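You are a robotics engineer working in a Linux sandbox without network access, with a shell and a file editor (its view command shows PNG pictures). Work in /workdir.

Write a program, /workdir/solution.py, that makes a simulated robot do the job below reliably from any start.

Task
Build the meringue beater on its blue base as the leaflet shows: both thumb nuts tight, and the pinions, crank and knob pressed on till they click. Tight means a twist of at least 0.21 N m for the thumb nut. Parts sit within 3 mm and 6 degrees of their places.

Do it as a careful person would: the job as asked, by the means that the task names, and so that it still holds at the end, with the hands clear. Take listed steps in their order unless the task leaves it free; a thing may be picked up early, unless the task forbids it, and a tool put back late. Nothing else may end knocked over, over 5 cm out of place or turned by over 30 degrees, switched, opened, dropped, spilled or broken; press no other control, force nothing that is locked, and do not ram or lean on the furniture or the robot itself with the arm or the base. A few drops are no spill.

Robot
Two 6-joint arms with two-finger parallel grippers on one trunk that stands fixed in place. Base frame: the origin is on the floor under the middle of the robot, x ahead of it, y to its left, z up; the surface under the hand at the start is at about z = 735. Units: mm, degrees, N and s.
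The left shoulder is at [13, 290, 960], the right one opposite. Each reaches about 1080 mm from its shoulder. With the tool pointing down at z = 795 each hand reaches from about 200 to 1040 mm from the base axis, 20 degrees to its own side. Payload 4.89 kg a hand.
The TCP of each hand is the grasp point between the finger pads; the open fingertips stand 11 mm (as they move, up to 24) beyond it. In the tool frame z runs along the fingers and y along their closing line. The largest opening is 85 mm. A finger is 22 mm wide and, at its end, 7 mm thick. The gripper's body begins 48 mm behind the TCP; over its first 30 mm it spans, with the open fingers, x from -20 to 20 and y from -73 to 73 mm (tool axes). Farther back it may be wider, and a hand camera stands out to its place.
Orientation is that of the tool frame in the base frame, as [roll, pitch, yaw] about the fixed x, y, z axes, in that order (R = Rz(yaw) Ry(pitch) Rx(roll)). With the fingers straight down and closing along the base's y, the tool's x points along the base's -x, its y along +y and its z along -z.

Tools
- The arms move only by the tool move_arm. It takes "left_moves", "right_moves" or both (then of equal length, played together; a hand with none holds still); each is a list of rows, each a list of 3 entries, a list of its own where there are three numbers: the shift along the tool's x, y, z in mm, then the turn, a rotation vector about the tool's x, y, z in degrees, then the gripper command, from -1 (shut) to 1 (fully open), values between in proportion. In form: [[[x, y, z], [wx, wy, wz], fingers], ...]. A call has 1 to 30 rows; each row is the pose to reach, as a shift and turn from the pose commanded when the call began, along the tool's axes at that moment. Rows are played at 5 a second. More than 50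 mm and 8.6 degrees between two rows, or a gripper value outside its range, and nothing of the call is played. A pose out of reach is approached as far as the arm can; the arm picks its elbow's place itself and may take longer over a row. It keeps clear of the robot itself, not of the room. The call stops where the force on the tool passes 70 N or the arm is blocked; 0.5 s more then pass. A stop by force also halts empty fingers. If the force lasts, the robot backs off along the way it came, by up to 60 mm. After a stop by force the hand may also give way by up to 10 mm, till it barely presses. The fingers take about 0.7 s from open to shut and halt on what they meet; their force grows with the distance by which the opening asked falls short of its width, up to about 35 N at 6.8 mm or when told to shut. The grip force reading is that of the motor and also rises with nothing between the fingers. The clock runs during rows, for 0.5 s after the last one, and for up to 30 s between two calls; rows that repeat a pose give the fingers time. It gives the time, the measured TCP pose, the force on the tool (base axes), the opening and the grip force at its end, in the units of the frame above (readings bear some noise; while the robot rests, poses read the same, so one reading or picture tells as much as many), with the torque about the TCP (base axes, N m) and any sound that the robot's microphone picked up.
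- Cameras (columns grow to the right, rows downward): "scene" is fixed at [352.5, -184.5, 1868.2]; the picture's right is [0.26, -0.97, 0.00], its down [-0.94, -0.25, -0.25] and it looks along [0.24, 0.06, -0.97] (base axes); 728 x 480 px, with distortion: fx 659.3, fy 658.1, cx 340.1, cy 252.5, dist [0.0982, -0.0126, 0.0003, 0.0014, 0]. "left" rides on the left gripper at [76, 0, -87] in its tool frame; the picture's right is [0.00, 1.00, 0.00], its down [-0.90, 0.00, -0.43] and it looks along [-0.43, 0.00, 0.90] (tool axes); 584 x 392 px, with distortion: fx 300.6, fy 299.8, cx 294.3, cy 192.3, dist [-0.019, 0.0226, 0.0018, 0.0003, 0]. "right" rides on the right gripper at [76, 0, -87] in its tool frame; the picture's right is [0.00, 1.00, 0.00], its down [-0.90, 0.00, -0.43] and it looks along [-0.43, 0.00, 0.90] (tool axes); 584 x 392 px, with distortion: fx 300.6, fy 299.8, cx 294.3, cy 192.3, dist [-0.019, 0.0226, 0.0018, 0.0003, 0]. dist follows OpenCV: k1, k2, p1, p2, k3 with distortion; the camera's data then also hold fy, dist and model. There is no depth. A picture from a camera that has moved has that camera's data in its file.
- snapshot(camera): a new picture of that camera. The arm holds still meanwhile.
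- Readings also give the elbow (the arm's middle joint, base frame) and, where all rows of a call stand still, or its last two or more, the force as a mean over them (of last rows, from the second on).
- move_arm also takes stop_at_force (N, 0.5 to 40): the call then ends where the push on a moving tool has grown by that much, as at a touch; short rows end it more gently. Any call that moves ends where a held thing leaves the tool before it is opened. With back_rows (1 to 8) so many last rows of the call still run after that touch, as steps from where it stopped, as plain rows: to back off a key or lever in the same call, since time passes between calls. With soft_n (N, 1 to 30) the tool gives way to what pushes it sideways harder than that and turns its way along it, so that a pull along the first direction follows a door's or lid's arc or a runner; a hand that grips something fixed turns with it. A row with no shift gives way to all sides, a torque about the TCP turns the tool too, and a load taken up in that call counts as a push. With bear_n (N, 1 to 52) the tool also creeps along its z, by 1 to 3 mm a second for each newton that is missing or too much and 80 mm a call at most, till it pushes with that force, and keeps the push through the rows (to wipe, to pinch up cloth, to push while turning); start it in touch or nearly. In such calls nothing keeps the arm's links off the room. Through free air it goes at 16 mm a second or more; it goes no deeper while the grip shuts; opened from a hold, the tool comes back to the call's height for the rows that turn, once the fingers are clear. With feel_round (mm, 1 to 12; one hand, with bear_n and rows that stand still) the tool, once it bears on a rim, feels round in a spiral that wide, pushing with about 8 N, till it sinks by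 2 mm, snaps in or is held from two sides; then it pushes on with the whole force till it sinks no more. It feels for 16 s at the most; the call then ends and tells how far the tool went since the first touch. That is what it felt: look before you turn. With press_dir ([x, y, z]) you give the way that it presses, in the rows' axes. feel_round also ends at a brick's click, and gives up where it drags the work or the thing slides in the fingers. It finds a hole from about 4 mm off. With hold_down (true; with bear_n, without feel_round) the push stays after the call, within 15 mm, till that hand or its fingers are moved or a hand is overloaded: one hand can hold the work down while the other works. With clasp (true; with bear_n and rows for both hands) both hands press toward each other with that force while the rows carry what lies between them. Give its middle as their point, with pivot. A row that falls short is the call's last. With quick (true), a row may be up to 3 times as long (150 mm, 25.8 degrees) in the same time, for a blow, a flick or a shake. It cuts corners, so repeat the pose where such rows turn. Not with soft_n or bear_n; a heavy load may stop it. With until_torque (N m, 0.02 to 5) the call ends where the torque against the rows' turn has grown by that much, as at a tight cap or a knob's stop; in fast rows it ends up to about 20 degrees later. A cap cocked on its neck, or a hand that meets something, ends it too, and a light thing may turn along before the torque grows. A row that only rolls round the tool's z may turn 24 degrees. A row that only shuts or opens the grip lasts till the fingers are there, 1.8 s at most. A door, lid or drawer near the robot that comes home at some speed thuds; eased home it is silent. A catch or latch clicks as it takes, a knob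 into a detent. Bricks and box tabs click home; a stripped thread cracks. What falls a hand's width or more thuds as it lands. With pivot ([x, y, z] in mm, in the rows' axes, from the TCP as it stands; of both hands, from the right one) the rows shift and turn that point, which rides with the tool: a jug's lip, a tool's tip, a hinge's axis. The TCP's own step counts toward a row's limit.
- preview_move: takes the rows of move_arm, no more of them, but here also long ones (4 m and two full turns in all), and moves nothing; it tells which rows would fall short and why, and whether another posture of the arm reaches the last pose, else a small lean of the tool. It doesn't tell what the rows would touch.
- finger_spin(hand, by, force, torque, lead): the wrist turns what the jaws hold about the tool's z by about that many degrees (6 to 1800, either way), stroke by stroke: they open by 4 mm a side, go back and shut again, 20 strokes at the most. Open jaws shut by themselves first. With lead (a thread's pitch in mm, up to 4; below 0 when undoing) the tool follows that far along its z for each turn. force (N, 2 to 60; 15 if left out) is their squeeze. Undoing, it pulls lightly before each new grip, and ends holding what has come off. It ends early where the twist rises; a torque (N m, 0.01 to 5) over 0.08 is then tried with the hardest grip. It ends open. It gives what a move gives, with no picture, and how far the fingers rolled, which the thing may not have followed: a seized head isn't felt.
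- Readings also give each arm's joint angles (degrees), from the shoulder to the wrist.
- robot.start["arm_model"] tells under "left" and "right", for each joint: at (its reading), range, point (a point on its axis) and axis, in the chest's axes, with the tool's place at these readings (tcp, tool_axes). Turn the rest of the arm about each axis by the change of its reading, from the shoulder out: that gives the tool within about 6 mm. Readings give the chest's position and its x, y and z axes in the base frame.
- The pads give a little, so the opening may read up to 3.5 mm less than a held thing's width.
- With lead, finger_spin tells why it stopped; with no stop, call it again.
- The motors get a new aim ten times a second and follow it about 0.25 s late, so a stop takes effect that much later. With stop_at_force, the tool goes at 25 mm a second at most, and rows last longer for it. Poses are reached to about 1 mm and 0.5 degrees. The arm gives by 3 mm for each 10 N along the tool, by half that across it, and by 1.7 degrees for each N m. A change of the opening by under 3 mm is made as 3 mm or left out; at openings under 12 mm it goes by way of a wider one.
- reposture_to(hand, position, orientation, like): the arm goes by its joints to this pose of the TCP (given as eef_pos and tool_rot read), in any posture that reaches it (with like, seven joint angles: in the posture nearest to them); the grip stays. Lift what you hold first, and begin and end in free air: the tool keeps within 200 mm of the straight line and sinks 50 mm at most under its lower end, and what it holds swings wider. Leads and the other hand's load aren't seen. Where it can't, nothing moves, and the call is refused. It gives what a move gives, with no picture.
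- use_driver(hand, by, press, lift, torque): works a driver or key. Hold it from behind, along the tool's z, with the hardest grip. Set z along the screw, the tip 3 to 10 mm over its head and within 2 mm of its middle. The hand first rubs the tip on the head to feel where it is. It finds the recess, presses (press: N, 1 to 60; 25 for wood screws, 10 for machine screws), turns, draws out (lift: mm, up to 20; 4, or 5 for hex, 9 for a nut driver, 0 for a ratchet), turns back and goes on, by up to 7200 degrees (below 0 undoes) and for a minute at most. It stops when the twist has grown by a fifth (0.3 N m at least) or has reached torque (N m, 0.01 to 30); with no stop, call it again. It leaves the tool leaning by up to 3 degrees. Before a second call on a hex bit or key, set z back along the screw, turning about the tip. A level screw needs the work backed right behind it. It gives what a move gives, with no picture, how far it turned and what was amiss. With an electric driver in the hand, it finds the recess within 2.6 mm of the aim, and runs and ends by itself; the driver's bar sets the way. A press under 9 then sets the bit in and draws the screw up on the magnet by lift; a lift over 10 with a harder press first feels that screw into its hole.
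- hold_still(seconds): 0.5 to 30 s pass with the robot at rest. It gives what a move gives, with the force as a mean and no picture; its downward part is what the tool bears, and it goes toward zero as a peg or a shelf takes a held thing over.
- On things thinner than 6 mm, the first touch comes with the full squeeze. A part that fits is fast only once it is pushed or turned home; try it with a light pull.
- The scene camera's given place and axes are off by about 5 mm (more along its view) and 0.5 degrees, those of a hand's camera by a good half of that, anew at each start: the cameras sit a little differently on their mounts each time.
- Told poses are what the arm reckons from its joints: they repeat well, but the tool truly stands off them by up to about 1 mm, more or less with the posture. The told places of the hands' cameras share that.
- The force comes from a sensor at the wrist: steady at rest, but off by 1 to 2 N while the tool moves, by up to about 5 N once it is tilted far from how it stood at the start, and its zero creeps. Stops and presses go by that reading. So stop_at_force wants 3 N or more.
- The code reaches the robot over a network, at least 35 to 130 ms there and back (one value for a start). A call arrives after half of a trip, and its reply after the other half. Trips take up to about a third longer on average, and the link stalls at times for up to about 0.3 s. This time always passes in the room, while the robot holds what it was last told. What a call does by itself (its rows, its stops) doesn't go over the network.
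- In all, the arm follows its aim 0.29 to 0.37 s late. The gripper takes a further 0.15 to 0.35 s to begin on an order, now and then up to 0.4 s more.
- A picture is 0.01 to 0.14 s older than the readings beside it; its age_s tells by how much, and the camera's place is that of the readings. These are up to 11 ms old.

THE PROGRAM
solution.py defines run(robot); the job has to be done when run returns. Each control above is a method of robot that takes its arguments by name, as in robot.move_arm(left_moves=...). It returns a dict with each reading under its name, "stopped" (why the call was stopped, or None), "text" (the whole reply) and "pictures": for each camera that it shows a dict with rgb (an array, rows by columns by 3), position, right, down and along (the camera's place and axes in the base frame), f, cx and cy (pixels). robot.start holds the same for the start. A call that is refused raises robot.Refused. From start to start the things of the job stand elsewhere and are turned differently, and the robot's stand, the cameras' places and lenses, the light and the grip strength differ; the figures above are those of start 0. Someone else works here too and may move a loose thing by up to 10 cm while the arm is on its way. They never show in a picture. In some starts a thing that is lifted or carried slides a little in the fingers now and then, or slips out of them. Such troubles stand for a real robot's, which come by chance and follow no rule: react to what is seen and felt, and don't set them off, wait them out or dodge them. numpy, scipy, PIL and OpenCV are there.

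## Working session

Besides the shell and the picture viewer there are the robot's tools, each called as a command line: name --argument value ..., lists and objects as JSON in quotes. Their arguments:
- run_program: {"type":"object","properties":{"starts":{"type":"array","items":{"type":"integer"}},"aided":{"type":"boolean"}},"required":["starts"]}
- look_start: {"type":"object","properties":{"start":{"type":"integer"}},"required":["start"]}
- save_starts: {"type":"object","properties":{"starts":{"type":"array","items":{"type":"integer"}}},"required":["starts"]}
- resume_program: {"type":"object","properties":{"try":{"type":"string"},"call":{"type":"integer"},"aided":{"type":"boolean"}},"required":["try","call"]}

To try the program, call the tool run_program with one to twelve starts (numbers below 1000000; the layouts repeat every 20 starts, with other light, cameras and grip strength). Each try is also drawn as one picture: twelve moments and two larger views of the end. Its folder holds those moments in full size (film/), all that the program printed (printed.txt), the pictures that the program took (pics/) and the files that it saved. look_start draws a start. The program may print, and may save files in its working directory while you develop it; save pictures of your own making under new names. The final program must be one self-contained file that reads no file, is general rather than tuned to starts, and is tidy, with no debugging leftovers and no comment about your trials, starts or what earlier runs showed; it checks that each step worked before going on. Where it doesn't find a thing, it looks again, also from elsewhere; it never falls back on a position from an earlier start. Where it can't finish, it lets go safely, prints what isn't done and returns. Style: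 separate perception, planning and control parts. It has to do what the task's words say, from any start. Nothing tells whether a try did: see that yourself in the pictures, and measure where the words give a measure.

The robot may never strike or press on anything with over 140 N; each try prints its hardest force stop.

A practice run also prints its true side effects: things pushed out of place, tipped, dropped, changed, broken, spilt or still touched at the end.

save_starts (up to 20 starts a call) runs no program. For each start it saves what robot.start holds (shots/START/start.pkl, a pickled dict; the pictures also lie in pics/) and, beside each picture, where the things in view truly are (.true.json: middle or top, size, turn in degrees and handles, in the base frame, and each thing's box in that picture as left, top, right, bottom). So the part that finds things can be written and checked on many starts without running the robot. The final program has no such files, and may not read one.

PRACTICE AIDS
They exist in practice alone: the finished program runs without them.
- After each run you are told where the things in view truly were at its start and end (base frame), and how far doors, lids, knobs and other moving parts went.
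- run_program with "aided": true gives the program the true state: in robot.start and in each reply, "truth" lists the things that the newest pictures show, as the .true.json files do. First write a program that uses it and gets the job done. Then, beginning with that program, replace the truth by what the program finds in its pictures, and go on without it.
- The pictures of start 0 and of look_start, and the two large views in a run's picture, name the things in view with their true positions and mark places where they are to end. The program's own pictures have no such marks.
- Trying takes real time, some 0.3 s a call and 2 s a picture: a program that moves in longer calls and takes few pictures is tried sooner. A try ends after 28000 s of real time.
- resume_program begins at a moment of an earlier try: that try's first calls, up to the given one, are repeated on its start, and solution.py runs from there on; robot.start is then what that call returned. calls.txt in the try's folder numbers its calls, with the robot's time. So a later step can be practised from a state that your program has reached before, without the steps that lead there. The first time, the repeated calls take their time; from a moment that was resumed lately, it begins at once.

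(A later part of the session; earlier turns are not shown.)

```bash
cd /workdir; ls runs | tail -15; ls runs/037_start285 runs/037_start285/pics | head -c 3000; cat runs/037_start285/printed.txt | head -c 3000; cat dv.py | head -80
```

```text
036_start264
036_start265
036_start267
037_start269
037_start270
037_start272
037_start274
037_start275
037_start276
037_start277
037_start279
037_start281
037_start285
037_start286
037_start291
runs/037_start285:
calls.txt
film
film.png
pics
printed.txt
solution.py

runs/037_start285/pics:
000_left.json
000_left.png
000_right.json
000_right.png
000_scene.json
000_scene.png
003_left.json
003_left.png
006_left.json
006_left.png
008_left.json
008_left.png
012_right.json
012_right.png
014_right.json
014_right.png
017_right.json
017_right.png
024_left.json
024_left.png
026_left.json
026_left.png
029_left.json
029_left.png
031_left.json
031_left.png
034_left.json
034_left.png
036_left.json
036_left.png
040_left.json
040_left.png
051_left.json
051_left.png
055_left.json
055_left.png
062_left.json
062_left.png
066_left.json
066_left.png
068_left.json
068_left.png
072_left.json
072_left.png
082_left.json
082_left.png
092_left.json
092_left.png
094_left.json
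094_left.png
097_left.json
097_left.png
108_left.json
108_left.png
110_left.json
110_left.png
113_left.json
113_left.png
115_left.json
115_left.png
117_left.json
117_left.png
119_left.json
119_left.png
122_left.json
122_left.png
124_left.json
124_left.png
127_left.json
127_left.png
136_left.json
136_left.png
139_left.json
139_left.png
145_left.json
145_left.png
152_right.json
152_right.png
160_right.json
160_right.png
162_right.json
162_right.png
164_right.json
164_right.png
169_right.json
169_right.png
171_right.json
171_right.png
174_right.json
174_right.png
185_right.json
185_right.png
188_right.json
188_right.png
190_right.json
190_right.png
192_right.json
192_right.png
196_right.json
196_right.png
199_right.json
199_right.png
201_right.json
201_right.png
203_right.json
203_right.png
206_right.json
206_right.png
208_right.json
208_right.png
210_right.json
210_right.png
213_right.json
213_right.png
220_right.json
220_right.png
222_right.json
222_right.png
231_right.json
231_right.png
234_right.json
234_right.png
236_right.json
236_right.png
240_right.json
240_right.png
246_right.json
246_right.png
248_right.json
248_right.png
256_right.json
256_right.png
262_left.json
262_left.png
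264_left.json
264_left.png
267_left.json
267_left.png
269_left.json
269_left.png
272_left.json
272_left.png
281_left.json
281_left.png
283_left.json
283_left.png
290_left.json
290_left.png
295_right.json
295_right.png
297_right.json
297_right.png
300_right.json
300_right.png
306_right.json
306_right.png
309_right.json
309_right.png
315_right.json
315_right.png
318_right.json
318_right.png
324_right.json
324_right.png
328_right.json
328_right.png
330_right.json
330_right.png
333_right.json
333_right.png
339_right.json
339_right.png
341_right.json
341_right.png
348_right.json
348_right.png
351_right.json
351_right.png
357_right.json
357_right.png
360_right.json
360_right.png
362_right.json
362_right.png
366_right.json
366_right.png
372_right.json
372_right.png
374_right.json
374_right.png
380_right.json
380_right.png
383_right.json
383_right.png
385_right.json
385_right.png
389_right.json
389_right.png
398_right.json
398_right.png
400_right.json
400_right.png
402_right.json
402_right.png
404_right.json
404_right.pnTrouble: the seal slipped out of the fingers.
Trouble: the deck slipped out of the fingers.
Trouble: the deck has moved.
Trouble: the bridge slipped out of the fingers.
The beater is built.
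"""dev: load the sources + drawing helpers"""
import os; os.environ.setdefault('OMP_NUM_THREADS','1'); os.environ.setdefault('OPENBLAS_NUM_THREADS','1')
import pickle, glob, time, json, build
_src=build.source(); open('/workdir/tmp/src_all.py','w').write(_src)
exec(compile(_src,'/workdir/tmp/src_all.py','exec'))
np.set_printoptions(precision=2,suppress=True,linewidth=170)
def tool_of(s,h): return pose(s[h+'_eef_pos'],Rotation.from_euler('xyz',s[h+'_tool_rot'],degrees=True).as_matrix())
def load_views(files):
    R=[pickle.load(open(f,'rb')) for f in files]; out=[]; M={}
    for h in ('left','right'):
        sh=[r['pictures'][h] for r in R if h in r['pictures'] and r['state'][h+'_width']>84]
        if sh: M[h]=find_mount(sh)[0]
    for f,r in zip(files,R):
        h,p=list(r['pictures'].items())[0]; T=tool_of(r['state'],h)
        v=Picture(p,T,M[h],r['state'][h+'_width']); v.name=f.split('/')[-1][:-4]; v.truth=r.get('truth'); v.hand=h; out.append(v)
    return out
def show(v,bodies,half=None,size=400,c=None,gain=1.2,others=(),label=''):
    if half is None:
        s=-size/v.height; M=np.array([[s,0,-s*v.width],[0,s,size]]); dims=(int(-s*v.width),size)
    else:
        c=bodies[0].middle if c is None else np.array(c,float); u=v.project(c); d=(c-v.eye)@v.camera[:3,2]
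        s=-size/(2*half*v.data['f']/d); M=np.array([[s,0,size/2-s*u[0]],[0,s,size/2-s*u[1]]]); dims=(size,size)
    im=np.clip(cv2.warpAffine(v.data['rgb'][:,:,::-1],M,dims,flags=cv2.INTER_CUBIC)*gain,0,255).astype(np.uint8)
    for b in bodies:
        P,_=outline_in(v,b.kind,b.pose,[o for o in list(bodies)+list(others) if o is not b],2000)
        for q in v.project(apply(b.pose,P))*s+M[:,2]: cv2.circle(im,tuple(np.round(q*8).astype(int)),6,(0,255,0),-1,cv2.LINE_AA,3)
    cv2.putText(im,getattr(v,'name','')+' '+label,(3,14),0,0.45,(0,255,255),1)
    return im
def grid(ims,n,out='/workdir/tmp/a.png'):
    ims=list(ims)
    while len(ims)%n: ims.append(np.zeros_like(ims[0]))
    cv2.imwrite(out,np.vstack([np.hstack(ims[i:i+n]) for i in range(0,len(ims),n)]))
def pv(f):
    r=pickle.load(open(f if f.endswith('.pkl') else f+'.pkl','rb')); h,p=list(r['pictures'].items())[0]; T=tool_of(r['state'],h)
    v=Picture(p,T,inverse(T)@r['camera'],r['state'][h+'_width']); v.name=f.split('/')[-1]; v.hand=h; v.tool=T; return v
def last(): return sorted(glob.glob('/workdir/runs/*'))[-1]+'/'
def survey_views(s):
    d=glob.glob(f'/workdir/runs/01[12]_start{20+s}')[0]
    return load_views([f'{d}/{h}{k}.pkl' for h in ('left','right') for k in range(3)])
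def ortho(V,level,area,cell=1.0):
    x,y=np.meshgrid(np.arange(area[2],area[0],-cell),np.arange(area[3],area[1],-cell),indexing='ij'); P=np.dstack([x,y,np.full_like(x,735+level)]); out=[]
    for v in V:
        px=v.project(P); out.append(np.clip(v.sample(v.image,px)*v.contains(px)[...,None]*1.1,0,255).astype(np.uint8)[...,::-1])
    return out
KINDS={k.name:k for k in (BASE,JAR,SEAL,DECK,WHISK,PINION,GEAR,BRIDGE,NUT,CRANK,KNOB,RACK,BLOCK,BRIDGE_REST,LEAFLET)}
def saved_bodies(s): return [Body(KINDS[n],T) for n,T in pickle.load(open(f'/workdir/tmp/scene{s}.pkl','rb'))[2]]
def rp(run,n):
    """picture n of a run, with the belief at that time"""
    d=glob.glob(f'/workdir/runs/*{run}')[-1] if not run.startswith('/') else run
    d=sorted(glob.glob(f'/workdir/runs/*{run}'))[-1]
    r=pickle.load(open(f'{d}/p{n:03d}.pkl','rb')); data=dict(r['data'],rgb=cv2.imdecode(r['png'],1))
    v=Picture(data,r['tool'],r['mount'],r['width']); v.name=f'p{n}'; v.truth=r['truth']; v.hand=r['hand']; v.held=r['held']; v.t=r['t']
    sc=Scene(); sc.bench=Bench(*r['bench']); sc.bodies=[Body(KINDS[k],T,b) for k,T,b in r['bodies']]; sc.built={k:sc.bodies[i] for k,i in r['built'].items()}
    v.scene=sc; v.load=None if r['load'] is None else sc.bodies[r['load']]
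    return v
def ROUTE(sc,arm,a,b,opening,load=None,held=None): return Router(sc,arm,opening,load,held).rows(a,b)
route=ROUTE
def run_pics(run,limit=999):
    """all hand pictures of a run without hooks, with the tool pose recovered from the told camera"""
    d=sorted(glob.glob(f'/workdir/runs/*{run}'))[-1]; told={'left':(75.76,0.13,-86.27),'right':(75.0,0.51,-85.16)}; raw=[]
    for f in sorted(glob.glob(d+'/pics/*.json')):
        n,h=f.split('/')[-1][:-5].split('_')
        if h=="scene" or int(n)==0 or len(raw)>=limit: continue
        j=json.load(open(f)); j['rgb']=cv2.imread(f[:-4]+'png')[:,:,::-1].copy()
        R=Rotation.from_matrix(np.array([j['right'],j['down'],j['along']]).T).as_matrix()
        M=NOMINAL_MOUNT.copy(); M[:3,3]=told[h]
        raw.append((int(n),h,j,pose(j['position'],R)@inverse(M)))
    M={h:find_mount([j for n,g,j,T in raw if g==h][:3])[0] for h in told}; out=[]
    for n,h,j,T in raw:
        v=Picture(j,T,M[h],85.2); v.name=f'{n}{h[0]}'; v.n=n; v.hand=h; out.append(v)
    return out
def offline_survey(V,sc=None,verbose=True):
    sc=sc or Scene()
    if sc.lacks(LEAFLET): sc.bench=find_bench(Overview(V,*WHOLE_AREA))
    for k in filter(sc.lacks,SEARCH_ORDER):
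        r=sc.detect(sc.overview(V,*WHOLE_AREA,sc.bodies),k,sc.bodies)
        if verbose: print(k.name,k.sure,' '.join(f'{s:.2f}@{Body(k,T).middle[0]:.0f},{Body(k,T).middle[1]:.0f}t{tilt(T):.0f}' for s,T in r[:5]))
        for s,T in r:
            if sc.lacks(k) and s>=k.sure and not overlaps(Body(k,T),sc.bodies): sc.put(Body(k,T),T)
    return sc
```

```bash
cd /workdir && grep -n -i "bridge" src/*.py | head -c 6000; wc -l src/*.py; ls
```

```text
src/20_parts.py:191:def bridge_kind():
src/20_parts.py:196:    return Kind('bridge', shape, 'grey', [Rest(shift(z=16), 21), Rest(pose(), 5, risk=0)], 1.25,
src/20_parts.py:248:def bridge_rest_kind():
src/20_parts.py:252:    return Kind('bridge rest', shape, 'wood', [], np.inf)
src/20_parts.py:261:PINION, GEAR, BRIDGE, NUT = pinion_kind(), gear_kind(), bridge_kind(), nut_kind()
src/20_parts.py:263:BRIDGE_REST, LEAFLET = bridge_rest_kind(), leaflet_kind()
src/20_parts.py:311:    Step('bridge', BRIDGE, (0, 0, 166), 31, 3),
src/20_parts.py:314:    Step('crank', CRANK, (0, GEAR_Y, 176), 21, 7, 'bridge', press=pressing(20)),
src/37_scene.py:5:SEARCH_ORDER = (LEAFLET, BASE, DECK, RACK, SEAL, GEAR, BRIDGE, JAR, NUT, PINION, WHISK, CRANK, BLOCK, KNOB)
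src/37_scene.py:28:        carrier = BRIDGE_REST if body.kind is BRIDGE else None
src/37_scene.py:48:        if body.kind is BRIDGE and T[2, 3] > BENCH_Z + 10 and BRIDGE not in self.fallen:
src/37_scene.py:49:            self.bodies = [other for other in self.bodies if other.kind is not BRIDGE_REST]
src/37_scene.py:50:            self.bodies.append(Body(BRIDGE_REST, T @ shift(z=-16)))
src/37_scene.py:128:    firm = [body for body in scene.beater if body.kind in (BASE, DECK, BRIDGE)]
src/37_scene.py:133:                  for body in moved if body.kind in (BASE, DECK, BRIDGE, NUT))
src/60_job.py:359:        """Turns the crank back along the bridge, as the leaflet has it, if it has swung off."""
    13 src/00_head.py
   243 src/10_geometry.py
   327 src/20_parts.py
   233 src/30_vision.py
   272 src/35_survey.py
   113 src/36_fallen.py
   223 src/37_scene.py
   270 src/40_planning.py
   232 src/45_moves.py
   141 src/50_control.py
   521 src/60_job.py
  2588 total
__pycache__
all2.sh
build.py
c1.py
crop.py
d1.py
d2.py
d3.py
devlib.py
dims.py
drop.py
drop2.py
drop3.py
dv.py
e1.py
e2.py
e3.py
e4.py
e5.py
e6.py
e7.py
ed.py
exp_lib.py
fa.py
fc.py
flt.sh
h1.py
h2.py
hooks.py
k1.py
k2.py
k3.py
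k4.py
k5.py
lay.py
lg.sh
lint.py
log.txt
m1.py
m2.py
m3.py
m4.py
m5.py
m6.py
mc.py
meas.py
mg.py
mv1.py
only_survey.py
ortho_dev.py
p0.py
p1.py
p2.py
p3.py
pics
q1.py
q2.py
q3.py
q4.py
q5.py
q6.py
r1.py
r10.py
r11.py
r12.py
r13.py
r14.py
r2.py
r3.py
r4.py
r5.py
r6.py
r7.py
r8.py
r9.py
rf.py
runs
s1.py
s2.py
s3.py
s4.py
s5.py
s6.py
s7.py
s8.py
s9.py
short.py
shots
skew.py
sl.py
solution.py
src
start0
state
t1.py
t2.py
t3.py
t4.py
t5.py
t6.py
t7.py
t8.py
t9.py
tmp
topple.py
v.py
w.py
w2.py
x1.py
x2.py
x3.py
```

```bash
cd /workdir && cat src/20_parts.py
```

```text
# ----------------------------------------------------------------------------
# The things of the job. A part's frame has its origin under its axis, with z
# up, x along the line of the posts and y toward the back as it sits in the
# finished beater.
# ----------------------------------------------------------------------------

BENCH_Z = 735.0
PLATE_Z, DECK_Z = 14.8, 140.5       # the tops of the base's plate and of the deck
POST_X = 82.0
WHISK_X, WHISK_Y = 21.0, -12.0
GEAR_Y = 19.7
CRANK_THROW = 48.0
RACK_HOLE_X = 34.0
PAD_WIDTH, PAD_LENGTH, PAD_THICKNESS = 22.0, 37.5, 7.5
FULL_OPENING = 85.2


def fingertip(opening):
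    """How far the fingertips stand beyond the TCP."""
    return float(np.interp(opening, [0, 10, 21, 32, 43, 54, 64, 75, 85.3],
                           [24.1, 24.4, 24.2, 23.4, 22.1, 20.2, 17.8, 14.6, 10.9]))


@dataclass(eq=False)
class Grip:
    """A way to hold a part."""
    held: np.ndarray        # the part's pose in the tool frame
    point: tuple            # of the part, between the pads
    width: float
    opening: float          # of the jaws on the way in and out
    lean: float             # of the tool, from the part's axis
    risk: float

    def spun(self, held):
        """The same grip on a round part that is turned about its axis."""
        return replace(self, held=held, point=apply(inverse(held) @ self.held, self.point))

    def cramped(self):
        """Forms of it for where there is little room: barely open, or with the edges of the pads."""
        return [replace(self, held=shift(x) @ self.held, opening=self.width + 7, risk=self.risk + 8)
                for x in (0, 6, -6)]


def grips(point, width, depths, closing=90.0, room=16.0, flips=(0,), risk=0.0, aside=0.0, axis=np.eye(4)):
    """Grips on a point of a part. depths: for each lean, how far the point lies inside the fingertips.
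    aside: how far it lies toward a leaning pad's lower corner. axis: turns the direction from which the leans count."""
    result = []
    for flip, (lean, depth) in product(flips, depths.items()):
        for signed in sorted({lean, -lean}):
            tool = shift(*point) @ axis @ turn(z=closing - 90 + flip) @ turn(y=180 + signed)
            tool = tool @ shift(np.sign(signed) * aside, 0, depth - fingertip(width))
            result.append(Grip(inverse(tool), point, width, min(width + room, FULL_OPENING), lean, risk))
    return result


def pressing(height, y=0, opening=0):
    """The fingertips, upright on a part's top."""
    return grips((0, y, height), opening, {0: 0}, room=0)[0]


@dataclass(eq=False)
class Rest:
    """A way in which a part stays on the bench."""
    pose: np.ndarray        # above a point of the bench
    level: float            # the height at which its colour shows
    period: float = 360.0   # it looks the same after this turn; 0 where it is round
    risk: float = None      # of setting it down this way; None where that is never done
    depth: float = 1.0      # how far above `level` it adds to the coloured patch
    tips: tuple = (0,)      # it falls into this rest when let go at these angles about its x axis
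    backdrop: float = 0.0   # known things up to this height may show behind it
    contrast: float = 1.0   # how much its colour counts against it where it shows round it


@dataclass(eq=False)
class Kind:
    name: str
    shape: Shape
    colour: str
    rests: list
    sure: float             # the score from which a sighting of it is believed
    count: int = 1
    round: bool = False
    grips: list = field(default_factory=list)
    tumbles: list = field(default_factory=list)     # further rests, which it takes only by a fall
    turning: list = field(default_factory=list)     # further grips, good only for turning it over
    marks: dict = field(default_factory=dict)       # points just under its skin whose colours tell which way up it is
    drag: Grip = None                               # how it is slid away from where it cannot be taken
    patch: Shape = None                             # what shows its colour, where not all of it does
    leniency: float = 0.88                          # the share of `sure` that is enough in a close look

    @cached_property
    def landings(self):
        """All rests that a fall may end in: on the bench, on the base's plate or on the deck."""
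        least = 0 if self.colour in ('blue', 'rough') else PLATE_Z
        return [replace(rest, pose=shift(z=floor) @ rest.pose, level=rest.level + floor, backdrop=max(floor, least) + 6)
                for rest in self.rests + self.tumbles for floor in (0, PLATE_Z, DECK_Z)]


def lying(shape, roll):
    """The pose in which a shape rests on the bench once it is turned by `roll`."""
    x, y, _ = apply(roll, shape.middle)
    return shift(-x, -y, -apply(roll, shape.skin)[:, 2].min()) @ roll


def teeth(count, root, tip):
    middle = (root + tip) / 2
    tooth = np.array([(root, -1.58), (middle, -1.58), (tip, -0.8), (tip, 0.8), (middle, 1.58), (root, 1.58)])
    return np.vstack([tooth @ turn(z=360 * k / count)[:2, :2].T for k in range(count)])


def base_kind():
    shape = Shape(3.0).extruded(hull(*[(i * 80, j * 40, 26) for i in (1, -1) for j in (1, -1)]), 3, PLATE_Z)
    shape.turned([(52.4, 14.8), (55, 14.8), (55, 20.6), (52.4, 20.6)], rims=(1, 2, 3), sides=False)
    for x in (POST_X, -POST_X):
        shape.turned([(0, 14.8), (10, 14.8), (9, 20.7), (6.9, 20.7), (6.9, 132), (3.9, 132), (3.9, 186.8),
                      (2.8, 188), (0, 188)], rims=(1, 2, 4, 6), x=x)
    by_post = [grip for x, closing in product((POST_X, -POST_X), range(0, 180, 15))
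               for grip in grips((x, 0, 42), 13.8, {44: 6}, closing, flips=(0, 180))]
    return Kind('base', shape, 'blue', [Rest(pose(), 14, 180)], 1.15, grips=by_post)


def jar_kind():
    shape = Shape(3.0).turned([(0, 0), (49.5, 0), (50, 112), (47.5, 112), (47, 4), (0, 4)], sides=False)
    hoops = Shape()
    for z in (30.6, 55.6, 81.7, 110.5):
        shape.line(circle(0, 0, 49.5), z)
        hoops.turned(rectangle(47.5, z - 1.5, 50, z + 1.5))
    return Kind('jar', shape, 'glass', [Rest(pose(), 110.5, 0, 0)], 0.52, round=True,
                grips=grips((0, 48.1, 100), 4, {0: 14, 15: 14, 30: 14}, room=22, flips=(0, 180)),
                tumbles=[Rest(lying(shape, turn(y=90)), 97.5, depth=3)],
                turning=grips((0, 47, 100), 6, {45: 12}, room=20, flips=(0, 180)), patch=hoops)


def seal_kind():
    shape = Shape(2.5).turned([(45.5, 7), (50.5, 7), (50.5, 0), (53, 0), (53, 12), (45.5, 12)],
                              rims=(0, 3, 4, 5))
    return Kind('seal', shape, 'red', [Rest(pose(), 11, 0, 0, tips=(0, 70))], 1.05, round=True,
                grips=grips((0, 48.6, 9), 8.8, {0: 6.5, 15: 4.5}, room=13, flips=(0, 180)),
                tumbles=[Rest(lying(shape, turn(y=180)), 8, 0)],
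                turning=grips((0, 48.6, 2), 8.8, {125: -2}, room=16, flips=(0, 180)))


def deck_kind():
    outline = hull((POST_X, 0, 13), (-POST_X, 0, 13), (0, 0, 56.5))
    shape = Shape(2.5).extruded(outline, 0, 8, [(x, WHISK_Y, 17.5) for x in (WHISK_X, -WHISK_X)])
    for x in (POST_X, -POST_X):
        shape.turned([(5.7, 8), (10.5, 8), (10.5, 34), (5.7, 34)], rims=(1, 2, 3), x=x)
    shape.turned([(5.2, 8), (8.3, 8), (8.3, 18), (5.2, 18)], rims=(1, 2, 3), y=GEAR_Y)
    return Kind('deck', shape, 'blue', [Rest(pose(), 7, risk=0)], 1.15,
                grips=grips((0, WHISK_Y, 4), 14.5, {0: 2.5}, closing=0, room=9, flips=(0, 180))
                + grips((0, GEAR_Y, 14), 16.6, {0: 4.5, 20: 1}, flips=(0, 180), risk=6))


def whisk_kind():
    shape = Shape(1.5).turned([(0, 0), (6, 1), (13, 14), (15, 27), (13.7, 39), (3, 68), (0, 68)], sides=False)
    shape.turned([(0, 68), (2.5, 68), (2.5, 107.5), (15.3, 107.5), (16.6, 109), (16.6, 115.5), (20.1, 115.5),
                  (20.1, 118.3), (7, 118.3), (7, 123.3), (4, 123.3), (4, 138.6), (2.8, 140), (0, 140)],
                 rims=(3, 6, 7, 8, 9, 11))
    rests = [Rest(pose(), 117, 0, 15), Rest(lying(shape, turn(y=86.7)), 20, risk=1),
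             Rest(lying(shape, turn(y=93)), 24)]
    return Kind('whisk', shape, 'grey', rests, 0.95, 2, True,
                grips((0, 0, 132), 8, {0: 7, 15: 6, 30: 3.8, 42: 1.9})
                + grips((0, 0, 88), 5, {87: 12, 107: 11}, risk=1))


def pinion_kind():
    outline = teeth(11, 7.7, 12.35)
    shape = Shape(0.8).extruded(outline, 0, 10, [(0, 0, 4.7)])
    shape.ribs = np.array([(x, y, z) for x, y in outline[norm(outline) > 12] for z in np.arange(0.4, 10, 0.8)])
    shape.turned([(4.7, 10), (8, 10), (8, 16), (4.7, 16)], rims=(2, 3))
    tumbles = [Rest(lying(shape, turn(y=180)), 15, 360 / 11),
               Rest(shift(z=-1.5) @ lying(shape, turn(y=90)), 6, risk=1, depth=14),
               Rest(shift(z=-1.4) @ lying(shape, turn(y=111)), 6, depth=14)]
    return Kind('pinion', shape, 'yellow', [Rest(pose(), 9, 360 / 11, 0, tips=(0, 20))], 0.6, 2, True,
                grips((0, 0, 7), 21, {0: 5, 15: 4, 30: 3.1, 42: 2.4}, aside=5.5), tumbles,
                grips((0, 0, 6), 21, {65: 0.5}) + grips((0, 0, 5), 21, {90: 5, 135: 2.5}))


def gear_kind():
    holes = [(x, y, 4.5) for x, y in circle(0, 0, 15.47, 6)]
    shape = Shape(1.2).extruded(teeth(30, 25.25, 28.9), 15.4, 24.2, holes)
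    shape.turned([(0, 0), (4, 0), (4, 15.4), (0, 15.4)])
    shape.turned([(0, 24.2), (5.5, 24.2), (5.5, 41.6), (3.53, 42.6), (3.53, 55), (2.5, 56), (0, 56)], rims=(1, 2, 4))
    rests = [Rest(pose(), 23, 60, 8), Rest(lying(shape, turn(y=31.8)), 8, risk=2, depth=26),
             Rest(lying(shape, turn(y=129)), 6, depth=42)]
    return Kind('gear', shape, 'red', rests, 0.6, round=True,
                grips=grips((0, 0, 35), 11, {0: 8.5, 15: 6, 30: 3.8}) + grips((0, 0, 41), 11, {85: 10}, risk=2),
                turning=grips((0, 0, 19.8), 54.5, {0: 4, 32: 6, 72: 5, 88: 5}))


def bridge_kind():
    outline = hull((POST_X, 0, 12.1), (-POST_X, 0, 12.1), (0, GEAR_Y, 15.8))
    shape = Shape(2.0).extruded(outline, 0, 6, [(POST_X, 0, 5.75), (-POST_X, 0, 5.75), (0, GEAR_Y, 6.4)])
    by_arm = [grip for side in (1, -1) for x, y, width, skew in ((45, 5.2, 38, 8), (88, 0, 25.4, 0))
              for grip in grips((side * x, y, 3), width, {0: 1.8}, 90 - side * skew, 12, (0, 180), risk=x / 10)]
    return Kind('bridge', shape, 'grey', [Rest(shift(z=16), 21), Rest(pose(), 5, risk=0)], 1.25,
                grips=grips((0, 11.7, 3), 47.6, {0: 5, 15: 3}, flips=(0, 180))
                + grips((0, 11.7, 3), 47.6, {0: 1.8}, flips=(0, 180), risk=2), turning=by_arm, drag=pressing(6, y=6))


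def nut_kind():
    shape = Shape(1.0).turned([(3.9, 0), (7, 0), (7, 6), (13.8, 6), (13.8, 15.2), (13, 16), (3.9, 16)], rims=(3, 4, 6))
    tumbles = [Rest(lying(shape, turn(y=180)), 9, 0), Rest(lying(shape, turn(y=90)), 8, risk=1, depth=16),
               Rest(lying(shape, turn(y=40)), 6, depth=16)]
    marks = {'yellow': rings((5.5, 0.7), (6.3, 3)), 'grey': rings((6, 15.3), (11, 15.3), (10.5, 6.7), (13.1, 11))}
    return Kind('nut', shape, 'grey', [Rest(pose(), 15, 0, 0)], 1.15, 2, True,
                grips((0, 0, 11), 27.6, {0: 8, 15: 6, 30: 4}), tumbles,
                grips((0, 0, 11), 27.6, {45: 2.5, 90: 6}) + grips((0, 0, 6), 27.6, {135: 1.5}), marks)


def crank_kind():
    shape = Shape(1.0).turned([(4.4, 0), (10, 0), (10, 19), (8.6, 20), (0, 20)], rims=(0, 1, 2))
    shape.extruded(rectangle(8.7, -5.1, CRANK_THROW - 6.2, 5.1), 0, 7.8)
    shape.turned([(0, 0), (8, 0), (8, 9), (2.4, 9), (2.4, 26), (0, 26)], rims=(1, 2, 4), x=CRANK_THROW)
    sides = [Rest(lying(shape, turn(x=90 * s) @ turn(z=-2.4 * s)), 10, risk=1) for s in (1, -1)]
    upright = grips((0, 0, 11), 20, {0: 8.5, 15: 6}, flips=(0, 180))
    slanted = grips((0, 0, 21.3), 20, {70: 4.8}, closing=0, room=12, flips=(0, 180), risk=1)
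    endwise = [grip for side in (90, -90)
               for grip in grips((0, 0, 10), 20, {0: 7.5, 22: 4}, flips=(0, 180), risk=1, axis=turn(x=side))]
    inverted = Rest(shift(z=-1) @ lying(shape, turn(y=189)), 18, risk=2, depth=6)
    turning = (grips((23, 0, 4.5), 66, {90: 4, 127: 1}, closing=0, room=14, flips=(0, 180), aside=2.5)
               + grips((0, 0, 9), 20, {171: 4}, flips=(0, 180)))
    return Kind('crank', shape, 'grey', sides + [Rest(pose(), 7, risk=0, tips=(0, 22, -22))], 1.2,
                grips=upright + slanted + endwise, tumbles=[inverted], turning=turning, leniency=0.72)


def knob_kind():
    shape = Shape(1.0).turned([(3, 0), (8.3, 0), (8, 5.8), (11.65, 18), (12.5, 25), (10.5, 32.1), (5, 35.3), (0, 36)],
                              rims=(0, 1, 5))
    depths = {0: 12, 20: 9, 40: 4.6, 55: 6.5, 62: 6.5, 68: 8.3, 75: 8, 82: 10, 93: 9, 105: 7}
    return Kind('knob', shape, 'rough', [Rest(lying(shape, turn(y=81.5)), 13, risk=1), Rest(pose(), 25, 0, 3)],
                0.9, round=True, grips=grips((0, 0, 24), 25, depths))


def rack_kind():
    shape = Shape(4.0).extruded(rectangle(-67.5, -38, 67.5, 38), 0, 7)
    shape.extruded(rectangle(-67.5, -26, 67.5, 26), 122, 130, [(x, 0, 17.7) for x in (RACK_HOLE_X, -RACK_HOLE_X)])
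    for x in (-67.5, 60.5):
        shape.extruded(rectangle(x, -26, x + 7, 26), 7, 122, edges=False, corners=True)
    return Kind('rack', shape, 'grey', [Rest(pose(), 6, 180)], 0.95)


def block_kind():
    shape = Shape(2.0).extruded(rectangle(-23, -23, 23, 23), 0, 18, [(0, 0, 4.5)])
    return Kind('block', shape, 'wood', [Rest(pose(), 17, 90)], 1.15)


def bridge_rest_kind():
    shape = Shape(3.0).extruded(rectangle(-104, -15, 104, 27), 0, 5)
    for x in (-61, 49):
        shape.extruded(rectangle(x, -15, x + 12, 27), 5, 16)
    return Kind('bridge rest', shape, 'wood', [], np.inf)


def leaflet_kind():
    shape = Shape(8.0).extruded(rectangle(-210.5, 0, 210.5, 300), -3, 0)
    return Kind('leaflet', shape, 'foreign', [Rest(shift(z=4.5) @ turn(x=60), 4, depth=250, contrast=0.55)], 1.3)


BASE, JAR, SEAL, DECK, WHISK = base_kind(), jar_kind(), seal_kind(), deck_kind(), whisk_kind()
PINION, GEAR, BRIDGE, NUT = pinion_kind(), gear_kind(), bridge_kind(), nut_kind()
CRANK, KNOB, RACK, BLOCK = crank_kind(), knob_kind(), rack_kind(), block_kind()
BRIDGE_REST, LEAFLET = bridge_rest_kind(), leaflet_kind()


@dataclass(eq=False)
class Body:
    """A thing and where it is believed to be."""
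    kind: Kind
    pose: np.ndarray
    built_in: bool = False

    @property
    def middle(self):
        return apply(self.pose, self.kind.shape.middle)

    @property
    def loose(self):
        """Whether it is a part that still waits to be built in."""
        return bool(self.kind.grips) and not self.built_in

    def distance(self, points, reach=np.inf):
        return self.kind.shape.distance(apply(inverse(self.pose), points), reach)


@dataclass(eq=False)
class Step:
    """One part of the leaflet."""
    name: str
    kind: Kind
    seat: tuple             # of the part's origin, in the frame of the base
    rise: float             # this far above its seat it is still free of the beater
    slack: float = 2.5      # this far above its seat it may come to rest when lowered
    host: str = None        # the earlier part that it is centred on, where not the base
    probe: bool = False     # it would swing in the fingers if dragged, so it is tried at several spots instead
    push: float = 0.0       # with this force it is pushed down before it is let go
    bed: Grip = None        # how it is pushed down afterwards, where it fits snugly
    press: Grip = None      # how it is pressed till it clicks
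    screw: Grip = None      # how it is screwed tight


STEPS = [
    Step('jar', JAR, (0, 0, 15), 12),
    Step('seal', SEAL, (0, 0, 120), 14, 8, 'jar', bed=pressing(12, opening=FULL_OPENING)),
    Step('deck', DECK, (0, 0, 132), 63, 2.5, push=17),
    Step('left whisk', WHISK, (-WHISK_X, WHISK_Y, 24.5), 123, 3, 'deck'),
    Step('right whisk', WHISK, (WHISK_X, WHISK_Y, 24.5), 123, 3, 'deck'),
    Step('left pinion', PINION, (-WHISK_X, WHISK_Y, 148), 23, 5, 'left whisk', press=pressing(16)),
    Step('right pinion', PINION, (WHISK_X, WHISK_Y, 148), 23, 5, 'right whisk', press=pressing(16)),
    Step('drive gear', GEAR, (0, GEAR_Y, 134), 23, 3, 'deck'),
    Step('bridge', BRIDGE, (0, 0, 166), 31, 3),
    Step('left thumb nut', NUT, (-POST_X, 0, 172), 23, 11, screw=NUT.grips[0]),
    Step('right thumb nut', NUT, (POST_X, 0, 172), 23, 11, screw=NUT.grips[0]),
    Step('crank', CRANK, (0, GEAR_Y, 176), 21, 7, 'bridge', press=pressing(20)),
    Step('knob', KNOB, (CRANK_THROW, GEAR_Y, 185), 24, 8, 'crank', probe=True, press=pressing(36)),
]
STEP_NAMED = {step.name: step for step in STEPS}


def finger_blocks(opening):
    """The corners, in the tool frame, of convex blocks that make up the fingers."""
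    y, tip = opening / 2, fingertip(opening)
    pad = rectangle(y, tip - PAD_LENGTH, y + PAD_THICKNESS, tip)
    bone = rectangle(y + 6, tip - 40, y + 14, tip - 6)
    links = [(y - 1, tip - 42), (y + 14, tip - 37), (y + 34, tip - 45), (y / 2 + 54, -66), (y / 2 - 1, -66)]
    return [np.array([(x, side * u, v) for u, v in outline for x in (-half, half)])
            for outline, half in ((pad, PAD_WIDTH / 2), (bone, 8), (links, 19)) for side in (1, -1)]
```

```bash
cd /workdir && cat src/60_job.py
```

```text
# ----------------------------------------------------------------------------
# The job: look, take, set in, check
# ----------------------------------------------------------------------------

SURVEY_X, SURVEY_Y, SURVEY_Z = (350, 610, 840), 230, 1060
ATTEMPTS = 14
PROBES = [(0, 0), (1.6, 0), (-1.6, 0), (0, 1.4), (0, -1.4), (3.2, 0), (-3.2, 0)]    # along the view, and across it
LONGEST_SLIDE = 28.0        # a part hangs at most this much lower in the fingers than believed
ARM_GIVE = 4.0              # a pulling hand lags this far behind its aim


class Job:
    def __init__(self, robot):
        self.robot, self.scene = robot, Scene()
        self.hands = [Hand(robot, 'left', 1), Hand(robot, 'right', -1)]
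        self.arms = [hand.arm for hand in self.hands]
        self.goal = pose()      # of the latest way that a hand set out on
        self.surveys = 0
        self.finished = []      # the steps whose part has clicked or come tight
        self.done = []

    # -- getting about --

    def hand_of(self, move):
        return self.hands[self.arms.index(move.arm)]

    def router(self, hand):
        return Router(self.scene, hand.arm, hand.width, hand.load, hand.held)

    def travel(self, hand, goal, opening):
        self.goal = goal
        if opening < hand.opening:
            hand.set_jaws(opening)
        rows = self.router(hand).rows(hand.tool, goal)
        if rows is None:
            raise Trouble(f'the {hand.name} hand has no free way')
        hand.follow(rows)
        hand.set_jaws(opening)

    def park(self, hand):
        home = shift(310, 450 * hand.arm.side, 1080) @ turn(y=180)
        if hand.off(home) > 10:
            self.travel(hand, home, FULL_OPENING)

    def go(self, hand, goal, opening):
        """Brings a hand to a pose, once the other one is out of its way."""
        for other in self.hands:
            if other is not hand:
                self.park(other)
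        self.travel(hand, goal, opening)

    def back_off(self, hand):
        """Draws the open hand back along its fingers."""
        away = hand.arm.backed_off(hand.tool)
        hand.play(hand.rows_to(hand.arm.nearest(hand.tool @ shift(z=-STRAIGHT)), 5))
        hand.move(away, 12)

    # -- looking --

    def look(self, body, distance, hand=None, count=1):
        """Pictures of a body from about that distance, from different sides."""
        marks = apply(body.pose, body.kind.shape.skin[::len(body.kind.shape.skin) // 30 + 1])
        ignore = self.scene.beater if body.kind is BASE else [body]
        options = [(cost + 6 * (hand not in (None, each)), each, tool) for each in self.hands
                   for cost, tool in viewpoints(self.scene, each.arm, body.middle, distance, marks, ignore)]
        pictures = []
        for _, each, tool in sorted(options, key=lambda option: option[0]):
            eye = (tool @ each.mount)[:3, 3]
            if len(pictures) < count and all(norm(eye - picture.eye) > 0.4 * distance for picture in pictures):
                if Router(self.scene, each.arm, FULL_OPENING).rows(each.tool, tool):
                    self.go(each, tool, FULL_OPENING)
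                    pictures.append(each.shoot())
                    hand = each
        if not pictures:
            raise Trouble(f'no camera gets a view of the {body.kind.name}')
        return pictures

    def locate(self, body, hand=None):
        """Looks closely at a body on the bench, and round about if it has gone. Returns the pictures."""
        if body.kind is BASE:
            return self.find_beater(hand)
        near = 130 + 0.55 * body.kind.shape.size
        for distance in (near, 300, near):
            pictures = self.look(body, distance, hand, count=2)
            T, before = find_near(self.scene, body, pictures, self.scene.others(body)), body.middle
            if T is not None:
                self.scene.put(body, T)
                if distance == near and norm(body.middle - before) < 40:
                    return pictures
            elif distance != near:
                break
        self.scene.forget(body)
        raise Trouble(f'the {body.kind.name} is not where it was')

    def bench_pictures(self):
        """Pictures of the whole bench from above, with the hands turned differently each time."""
        roll, pictures = (0, 60, -60)[self.surveys % 3], []
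        self.surveys += 1
        for hand in self.hands:
            shots = []
            for x in SURVEY_X:
                tool = shift(x, SURVEY_Y * hand.arm.side, SURVEY_Z) @ turn(z=roll * hand.arm.side) @ turn(y=180)
                self.go(hand, hand.arm.nearest(tool), FULL_OPENING)
                shots.append(hand.shoot())
            pictures += hand.calibrate(shots)
        return pictures

    def pick_out(self, kind, pictures):
        """Adds to the scene the lacking things of a kind that the pictures show; doubtful ones after a closer look."""
        scene, looked_at = self.scene, []
        known = scene.surer_than(kind)
        for score, T in scene.detect(scene.overview(pictures, *WHOLE_AREA, known), kind, known):
            body, known = Body(kind, T), scene.surer_than(kind)
            if scene.lacks(kind) and score >= 0.6 * kind.sure and not overlaps(body, known + looked_at):
                if score < kind.sure and len(looked_at) < 3:
                    looked_at.append(body)
                    T = None
                    with suppress(Trouble):
                        T = find_near(scene, body, self.look(body, 230, count=2), known)
                elif score < kind.sure:
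                    break
                if T is not None:
                    scene.discover(body, T)

    def survey(self):
        """Looks for everything that is lacking."""
        scene = self.scene
        try:
            scene.floor = BENCH_Z + scene.unknown_height()
            pictures = self.bench_pictures()
            if scene.lacks(LEAFLET):
                scene.bench = find_bench(Overview(pictures, *WHOLE_AREA))
            for kind in filter(scene.lacks, SEARCH_ORDER):
                scene.floor = BENCH_Z + scene.unknown_height()
                self.pick_out(kind, pictures)
        finally:
            scene.floor = BENCH_Z
        return pictures

    def find_beater(self, hand=None):
        """Finds the beater after it has been moved."""
        pictures = self.look(self.scene.base, 330, hand, count=2)
        if not (find_beater(self.scene, pictures) or track_beater(self.scene, pictures)):
            raise Trouble('the beater is not where it was')
        return pictures

    def sight(self, hand, step=None):
        """Checks, from where the hand is, how its load and the beater stand."""
        picture, scene = hand.shoot(), self.scene
        if hand.load:
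            hand.held = seen_in_hand(picture, hand.load.kind, hand.held, hand.grip.point)
            hand.load.pose = hand.tool @ hand.held
            if norm(rotation_vector(inverse(hand.grip.held) @ hand.held)) > 12:
                hand.grip = replace(hand.grip, held=hand.held)
                raise Trouble(f'the {hand.load.kind.name} has swung in the fingers')
        if step and not find_seat(scene, step, [picture]):
            scene.beater_lost = True
            raise Trouble('the beater is not where it was')

    def inspect_seat(self, hand, step):
        """Looks at the place for a step's part from above."""
        body = self.scene.built.get(step.host, self.scene.base)
        if not find_seat(self.scene, step, self.look(body, 150 + 0.55 * body.kind.shape.size, hand, count=2)):
            self.find_beater(hand)

    # -- handling --

    def grasp(self, hand, move):
        """Finds the body of a planned move precisely and shuts the hand on it."""
        scene, body, grip = self.scene, move.body, move.grip
        pictures = self.locate(body, hand)
        pick = stance(scene, hand.arm, body, Spot(body.pose), grip)[1]
        if pick is None or body.loose and not lifts_freely(scene, body):
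            raise Trouble(f'the {body.kind.name} cannot be taken that way')
        self.go(hand, hand.arm.backed_off(pick), grip.opening)
        motion = refit_loose(scene, body, hand.shoot(), pictures)
        if motion is None:
            raise Trouble(f'the {body.kind.name} has moved')
        body.pose, pick = motion @ body.pose, motion @ pick
        self.close_in(hand, pick, grip)
        hand.take(body, grip.spun(inverse(pick) @ body.pose))

    def close_in(self, hand, tool, grip):
        """Brings the open fingers round a part, feeling its way."""
        hand.grip = grip
        if hand.feel(tool @ shift(z=-STRAIGHT), 5) > 3 or hand.feel(tool, 3) > 2.5:
            raise Trouble('the fingers met something on their way in')

    def carry(self, move, step=None):
        """Takes a part and sets it down on the bench or into the beater."""
        hand = self.hand_of(move)
        if move.spot.seat and move.grip.lean > 20:
            self.inspect_seat(hand, step)
        self.grasp(hand, move)
        hand.move(self.router(hand).lift_off(hand.tool), 4)
        if move.spot.seat:
            self.set_in(hand, step, self.hover_over_seat(hand, step))
        else:
            self.set_down(hand, move.spot)

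    def drag(self, move):
        """Slides a part along the bench under the shut fingertips."""
        hand, body = self.hand_of(move), move.body
        self.go(hand, hand.arm.backed_off(move.pick), 0)
        hand.feel(move.pick @ shift(z=-10), 5)
        hand.feel(move.pick @ shift(z=6), 1.5)
        hand.slide((move.spot.pose - body.pose)[:3, 3])
        self.back_off(hand)
        self.scene.put(body, move.spot.pose)
        self.locate(body, hand)

    def hover(self, hand, spot, height):
        """Brings the load over a spot. Returns the turn about its axis with which it goes there."""
        tool = stance(self.scene, hand.arm, hand.load, spot, hand.grip)[1]
        if tool is None:
            raise Trouble(f'the {hand.load.kind.name} cannot be set down that way')
        aim = tool @ hand.grip.held
        self.go(hand, hand.arm.nearest(shift(z=height) @ aim @ inverse(hand.held)), 0)
        return inverse(spot.pose) @ aim

    def hover_over_seat(self, hand, step):
        """The same for the load's seat, with a look at both."""
        spot = Spot(self.scene.seat(step), step.rise, seat=True)
        spin = self.hover(hand, spot, max(step.rise + 22, 205 - step.seat[2]))
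        self.sight(hand, step)
        return spin

    def set_down(self, hand, spot):
        body = hand.load
        aim = spot.pose @ self.hover(hand, spot, 45)
        self.sight(hand)
        hand.feel(shift(z=8) @ aim @ inverse(hand.held), 5)
        hand.feel(shift(z=-3) @ aim @ inverse(hand.held), 1.5, 4)
        if body.pose[2, 3] > aim[2, 3] + LONGEST_SLIDE:
            raise Trouble('something lies where the part was to be set down')
        hand.let_go()
        self.scene.put(body, aim if spot.settled is None else spot.settled)
        self.back_off(hand)

    def set_in(self, hand, step, spin):
        """Lowers the held part onto its seat and lets go of it."""
        body = hand.load
        try:
            if not any(self.lower(hand, step, spin, probe) for probe in (PROBES if step.probe else [(0, 0)] * 3)):
                raise Trouble(f'the {step.name} does not go in')
        except Slip:
            body.pose = self.scene.seat(step) @ spin
        hand.let_go()
        self.scene.build_in(step, body)
        self.back_off(hand)

    def lower(self, hand, step, spin, probe):
        """One go at sinking the held part from just above the beater. Returns whether it sank."""
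        ahead = unit((hand.tool @ hand.mount)[:3, 2] * (1, 1, 0))
        offset = probe[0] * ahead + probe[1] * np.cross(UP, ahead)

        def tool(height):
            return shift(*(offset + height * UP)) @ self.scene.seat(step) @ spin @ inverse(hand.held)

        def height():
            return (hand.load.pose - self.scene.seat(step))[2, 3]

        def push_home():
            if step.push and height() < step.slack + 6:
                hand.sink(step.push)

        hand.feel(tool(step.rise), 5)
        self.sight(hand, step)
        hand.feel(tool(step.rise - 3))
        hand.feel(tool(-4), 2 if step.rise < 70 else 4, 4 if step.probe else TOUCH)
        if height() > step.slack:
            hand.sink(6 if step.probe else 10)
        push_home()
        if height() > step.slack and not step.probe:
            hand.bear(10, feel_round=3)
            push_home()
        if height() <= step.slack and not (step.probe and height() < -3):
            return True
        hand.feel(shift(z=step.rise - height()) @ hand.tool, 3, 15)
        return False

    def reach_for(self, step, choice):
        """Brings a hand to just above a part on the beater. Returns the hand, its pose on the part, and the grip."""
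        body = self.scene.built[step.name]
        move = plan_hold(self.scene, self.arms, step, choice)
        if move is None:
            self.bring_within_reach()
            raise Trouble(f'no hand reaches the {step.name}')
        hand, before = self.hand_of(move), body.pose
        self.go(hand, hand.arm.backed_off(move.pick), move.grip.opening)
        self.sight(hand, step)
        return hand, shift(*(body.pose - before)[:3, 3]) @ move.pick, move.grip

    def set_in_anew(self, step):
        """Takes a part that has stuck on its way down, and lowers it again."""
        hand, tool, grip = self.reach_for(step, step.kind.grips)
        body = self.scene.built[step.name]
        self.close_in(hand, tool, grip)
        hand.take(body, grip.spun(inverse(tool) @ body.pose))
        self.scene.take_out(step)
        self.set_in(hand, step, turn(z=heading(body.pose) - heading(self.scene.base.pose) if body.kind.round else 0))
        return hand

    def check_seated(self, hand, step, slack):
        """Looks whether a step's part sits in its place, at most `slack` too high. Raises if it has gone."""
        scene, body = self.scene, self.scene.built[step.name]
        if shows_built(scene, step, [hand.shoot()]) and sits_well(scene, step, slack):
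            return True
        pictures = self.look(body, 150 + 0.55 * body.kind.shape.size, hand, count=2)
        if not track_beater(scene, pictures):
            pictures = self.find_beater(hand)
        if not shows_built(scene, step, pictures):
            scene.take_out(step)
            scene.drop(body)
            self.finished = [other for other in self.finished if other is not step]
            raise Trouble(f'the {step.name} is not on the beater')
        return sits_well(scene, step, slack)

    def touch(self, step, grip):
        """Sets the fingertips on a step's part. Returns the hand."""
        hand, tool, _ = self.reach_for(step, [grip])
        home = shift(z=(self.scene.seat(step) - self.scene.built[step.name].pose)[2, 3]) @ tool
        hand.feel(tool @ shift(z=-10), 5)
        hand.feel(home @ shift(z=6), 1.5)
        if not -4 < (hand.tool - home)[2, 3] < step.slack + 4:
            raise Trouble(f'the fingertips missed the {step.name}')
        return hand

    def bed_in(self, step):
        """Pushes a snug part down, harder and from another side each time that it stays high."""
        for force in BEDDING_FORCES:
            hand = self.touch(step, step.bed)
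            self.scene.shunned.append(self.goal)
            hand.sink(force)
            self.back_off(hand)
            if self.check_seated(hand, step, 1.5):
                break

    def press(self, step):
        hand = self.touch(step, step.press)
        hand.press_home()
        self.back_off(hand)
        if not any(each.clicked for each in self.hands):
            raise Trouble(f'the {step.name} did not click')
        return hand

    def screw(self, step):
        hand, tool, grip = self.reach_for(step, [step.screw])
        self.close_in(hand, tool, grip)
        tight = any(hand.spin(720) for _ in range(6))
        body = self.scene.built[step.name]
        body.pose = shift(z=(hand.tool - tool)[2, 3]) @ body.pose
        self.back_off(hand)
        if not tight:
            raise Trouble(f'the {step.name} did not come tight')
        return hand

    def square_crank(self):
        """Turns the crank back along the bridge, as the leaflet has it, if it has swung off."""
        scene, step = self.scene, STEP_NAMED['crank']
        self.inspect_seat(None, STEP_NAMED['knob'])
        angle = wrap(heading(scene.built[step.name].pose) - heading(scene.base.pose))
        if abs(angle) > 2.5:
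            hand, tool, grip = self.reach_for(step, [grip for grip in CRANK.grips if tilt(grip.held) > 179])
            self.close_in(hand, tool, grip)
            hand.twist(angle)
            self.back_off(hand)
            self.inspect_seat(hand, STEP_NAMED['knob'])

    # -- the steps --

    def take_stock(self):
        """Finds all things, and which side of the base is its front."""
        pictures = self.survey()
        if any(self.scene.lacks(kind) for kind in SEARCH_ORDER):
            pictures += self.survey()
        if self.scene.lacks(BASE):
            raise Trouble('the base is not to be found')
        base = self.scene.base
        evidence = front_evidence(base, pictures, self.scene.others(base))
        if abs(evidence) < 0.2:
            evidence += front_evidence(base, self.look(base, 240, count=3), self.scene.others(base))
        if evidence < 0:
            base.pose = base.pose @ turn(z=180)

    def bring_within_reach(self):
        """Draws the base nearer where the hands could not press or screw on it."""
        scene = self.scene
        goal = tow_goal(scene, self.arms)
        for _ in range(5):
            move = out_of_reach(self.arms, scene.base.pose) > 1 and (
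                plan_tow(scene, self.arms, goal) or plan_tow(scene, self.arms, tow_goal(scene, self.arms)))
            if not move:
                break
            hand, way = self.hand_of(move), (move.spot.pose - scene.base.pose)[:3, 3]
            self.grasp(hand, move)
            hand.feel(shift(*(way + ARM_GIVE * unit(way))) @ hand.tool, 2, 35)
            hand.let_go()
            self.back_off(hand)
            self.find_beater(hand)

    def make_room(self):
        """Moves the parts that the growing beater would hem in."""
        for body in hemmed_in(self.scene, self.arms):
            move = move_aside(self.scene, self.arms, body)
            if move:
                self.carry(move)

    def bring(self, step):
        """Brings a step's part to its seat, by way of the bench where need be. Returns the hand that did."""
        scene, looked = self.scene, False
        for _ in range(8):
            move = plan_step(scene, self.arms, step)
            if move and move.grip is step.kind.drag:
                self.drag(move)
            elif move:
                self.carry(move, step)
                if move.spot.seat:
                    return self.hand_of(move)
            elif looked:
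                break
            elif scene.lacks(step.kind):
                self.survey()
            else:
                self.locate(next(body for body in scene.all(step.kind) if body.loose))
            looked = not move
        raise Trouble(f'the {step.kind.name} cannot be found or taken')

    def fit_part(self, step):
        """Does one step of the leaflet, or what is left of it."""
        hand = self.hands[0] if step.name in self.scene.built else self.bring(step)
        if not self.check_seated(hand, step, step.slack + 1.5):
            if step in self.finished or not self.check_seated(self.set_in_anew(step), step, step.slack + 2.5):
                raise Trouble(f'the {step.name} does not sit in its place')
        if step.bed:
            self.bed_in(step)
        if step.press or step.screw:
            hand = self.press(step) if step.press else self.screw(step)
            self.finished.append(step)
            if not self.check_seated(hand, step, 5.5 if step.press else 3.5):
                raise Trouble(f'the {step.name} is not down on its seat')

    def put_away(self, hand):
        """Sets the held part down on a free place of the bench."""
        hand.feel(hand.arm.nearest(shift(z=25) @ hand.tool), 4, 15)
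        spots = [(stance(self.scene, hand.arm, hand.load, spot, hand.grip)[0] + spot.risk, spot)
                 for spot in bench_spots(self.scene, hand.load)]
        if not spots:
            raise Trouble('there is no free place on the bench')
        self.set_down(hand, min(spots, key=lambda option: option[0])[1])

    def recover(self):
        """Leaves both hands empty and clear of things, and finds what has been lost."""
        scene = self.scene
        for hand in self.hands:
            body = hand.load
            if body and body.loose and hand.holds(hand.grip):
                self.put_away(hand)
            elif body:
                hand.let_go()
                if body.loose:
                    scene.drop(body)
            if min(gaps(scene, hand.arm, hand.tool[None], hand.width, leeway=5))[0] < 15:
                hand.set_jaws(max(hand.grip.opening if hand.grip else 0, hand.opening))
                self.back_off(hand)
            if body and body.loose:
                self.locate(body, hand)
        if scene.beater_lost:
            self.find_beater()
            scene.beater_lost = False

    def persist(self, action, *arguments):
        """Tries an action again and again, tidying up after each trouble and shunning what led to it."""
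        self.scene.shunned.clear()
        for attempt in range(ATTEMPTS):
            try:
                if attempt:
                    self.recover()
                return action(*arguments)
            except Exception as trouble:
                reason = str(trouble) if isinstance(trouble, Trouble) else repr(trouble)
                print(f'Trouble: {reason}.')
                self.scene.shunned.append(self.goal)
        raise Trouble(reason)

    def build(self):
        self.persist(self.take_stock)
        self.persist(self.bring_within_reach)
        with suppress(Trouble):
            self.persist(self.make_room)
        for step in STEPS:
            for hand in self.hands:
                hand.clicked = False
            self.persist(self.fit_part, step)
            self.done.append(step)
            if step.kind is CRANK:
                with suppress(Trouble):
                    self.persist(self.square_crank)

    def stand_clear(self):
        """Leaves both hands empty and out of the way. A part that finds no better place is set straight down."""
        with suppress(Trouble):
            self.persist(self.recover)
        for hand in self.hands:
            with suppress(Trouble):
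                if hand.load:
                    hand.feel(shift(z=BENCH_Z - hand.tool[2, 3]) @ hand.tool)
                    hand.let_go()
                    self.back_off(hand)
                self.persist(self.park, hand)


def run(robot):
    job = Job(robot)
    try:
        job.build()
    except Trouble as trouble:
        print(f'Gave up: {trouble}.')
    job.stand_clear()
    missing = [step.name for step in STEPS if step not in job.done]
    print(f'Not done: {", ".join(missing)}.' if missing else 'The beater is built.')
```

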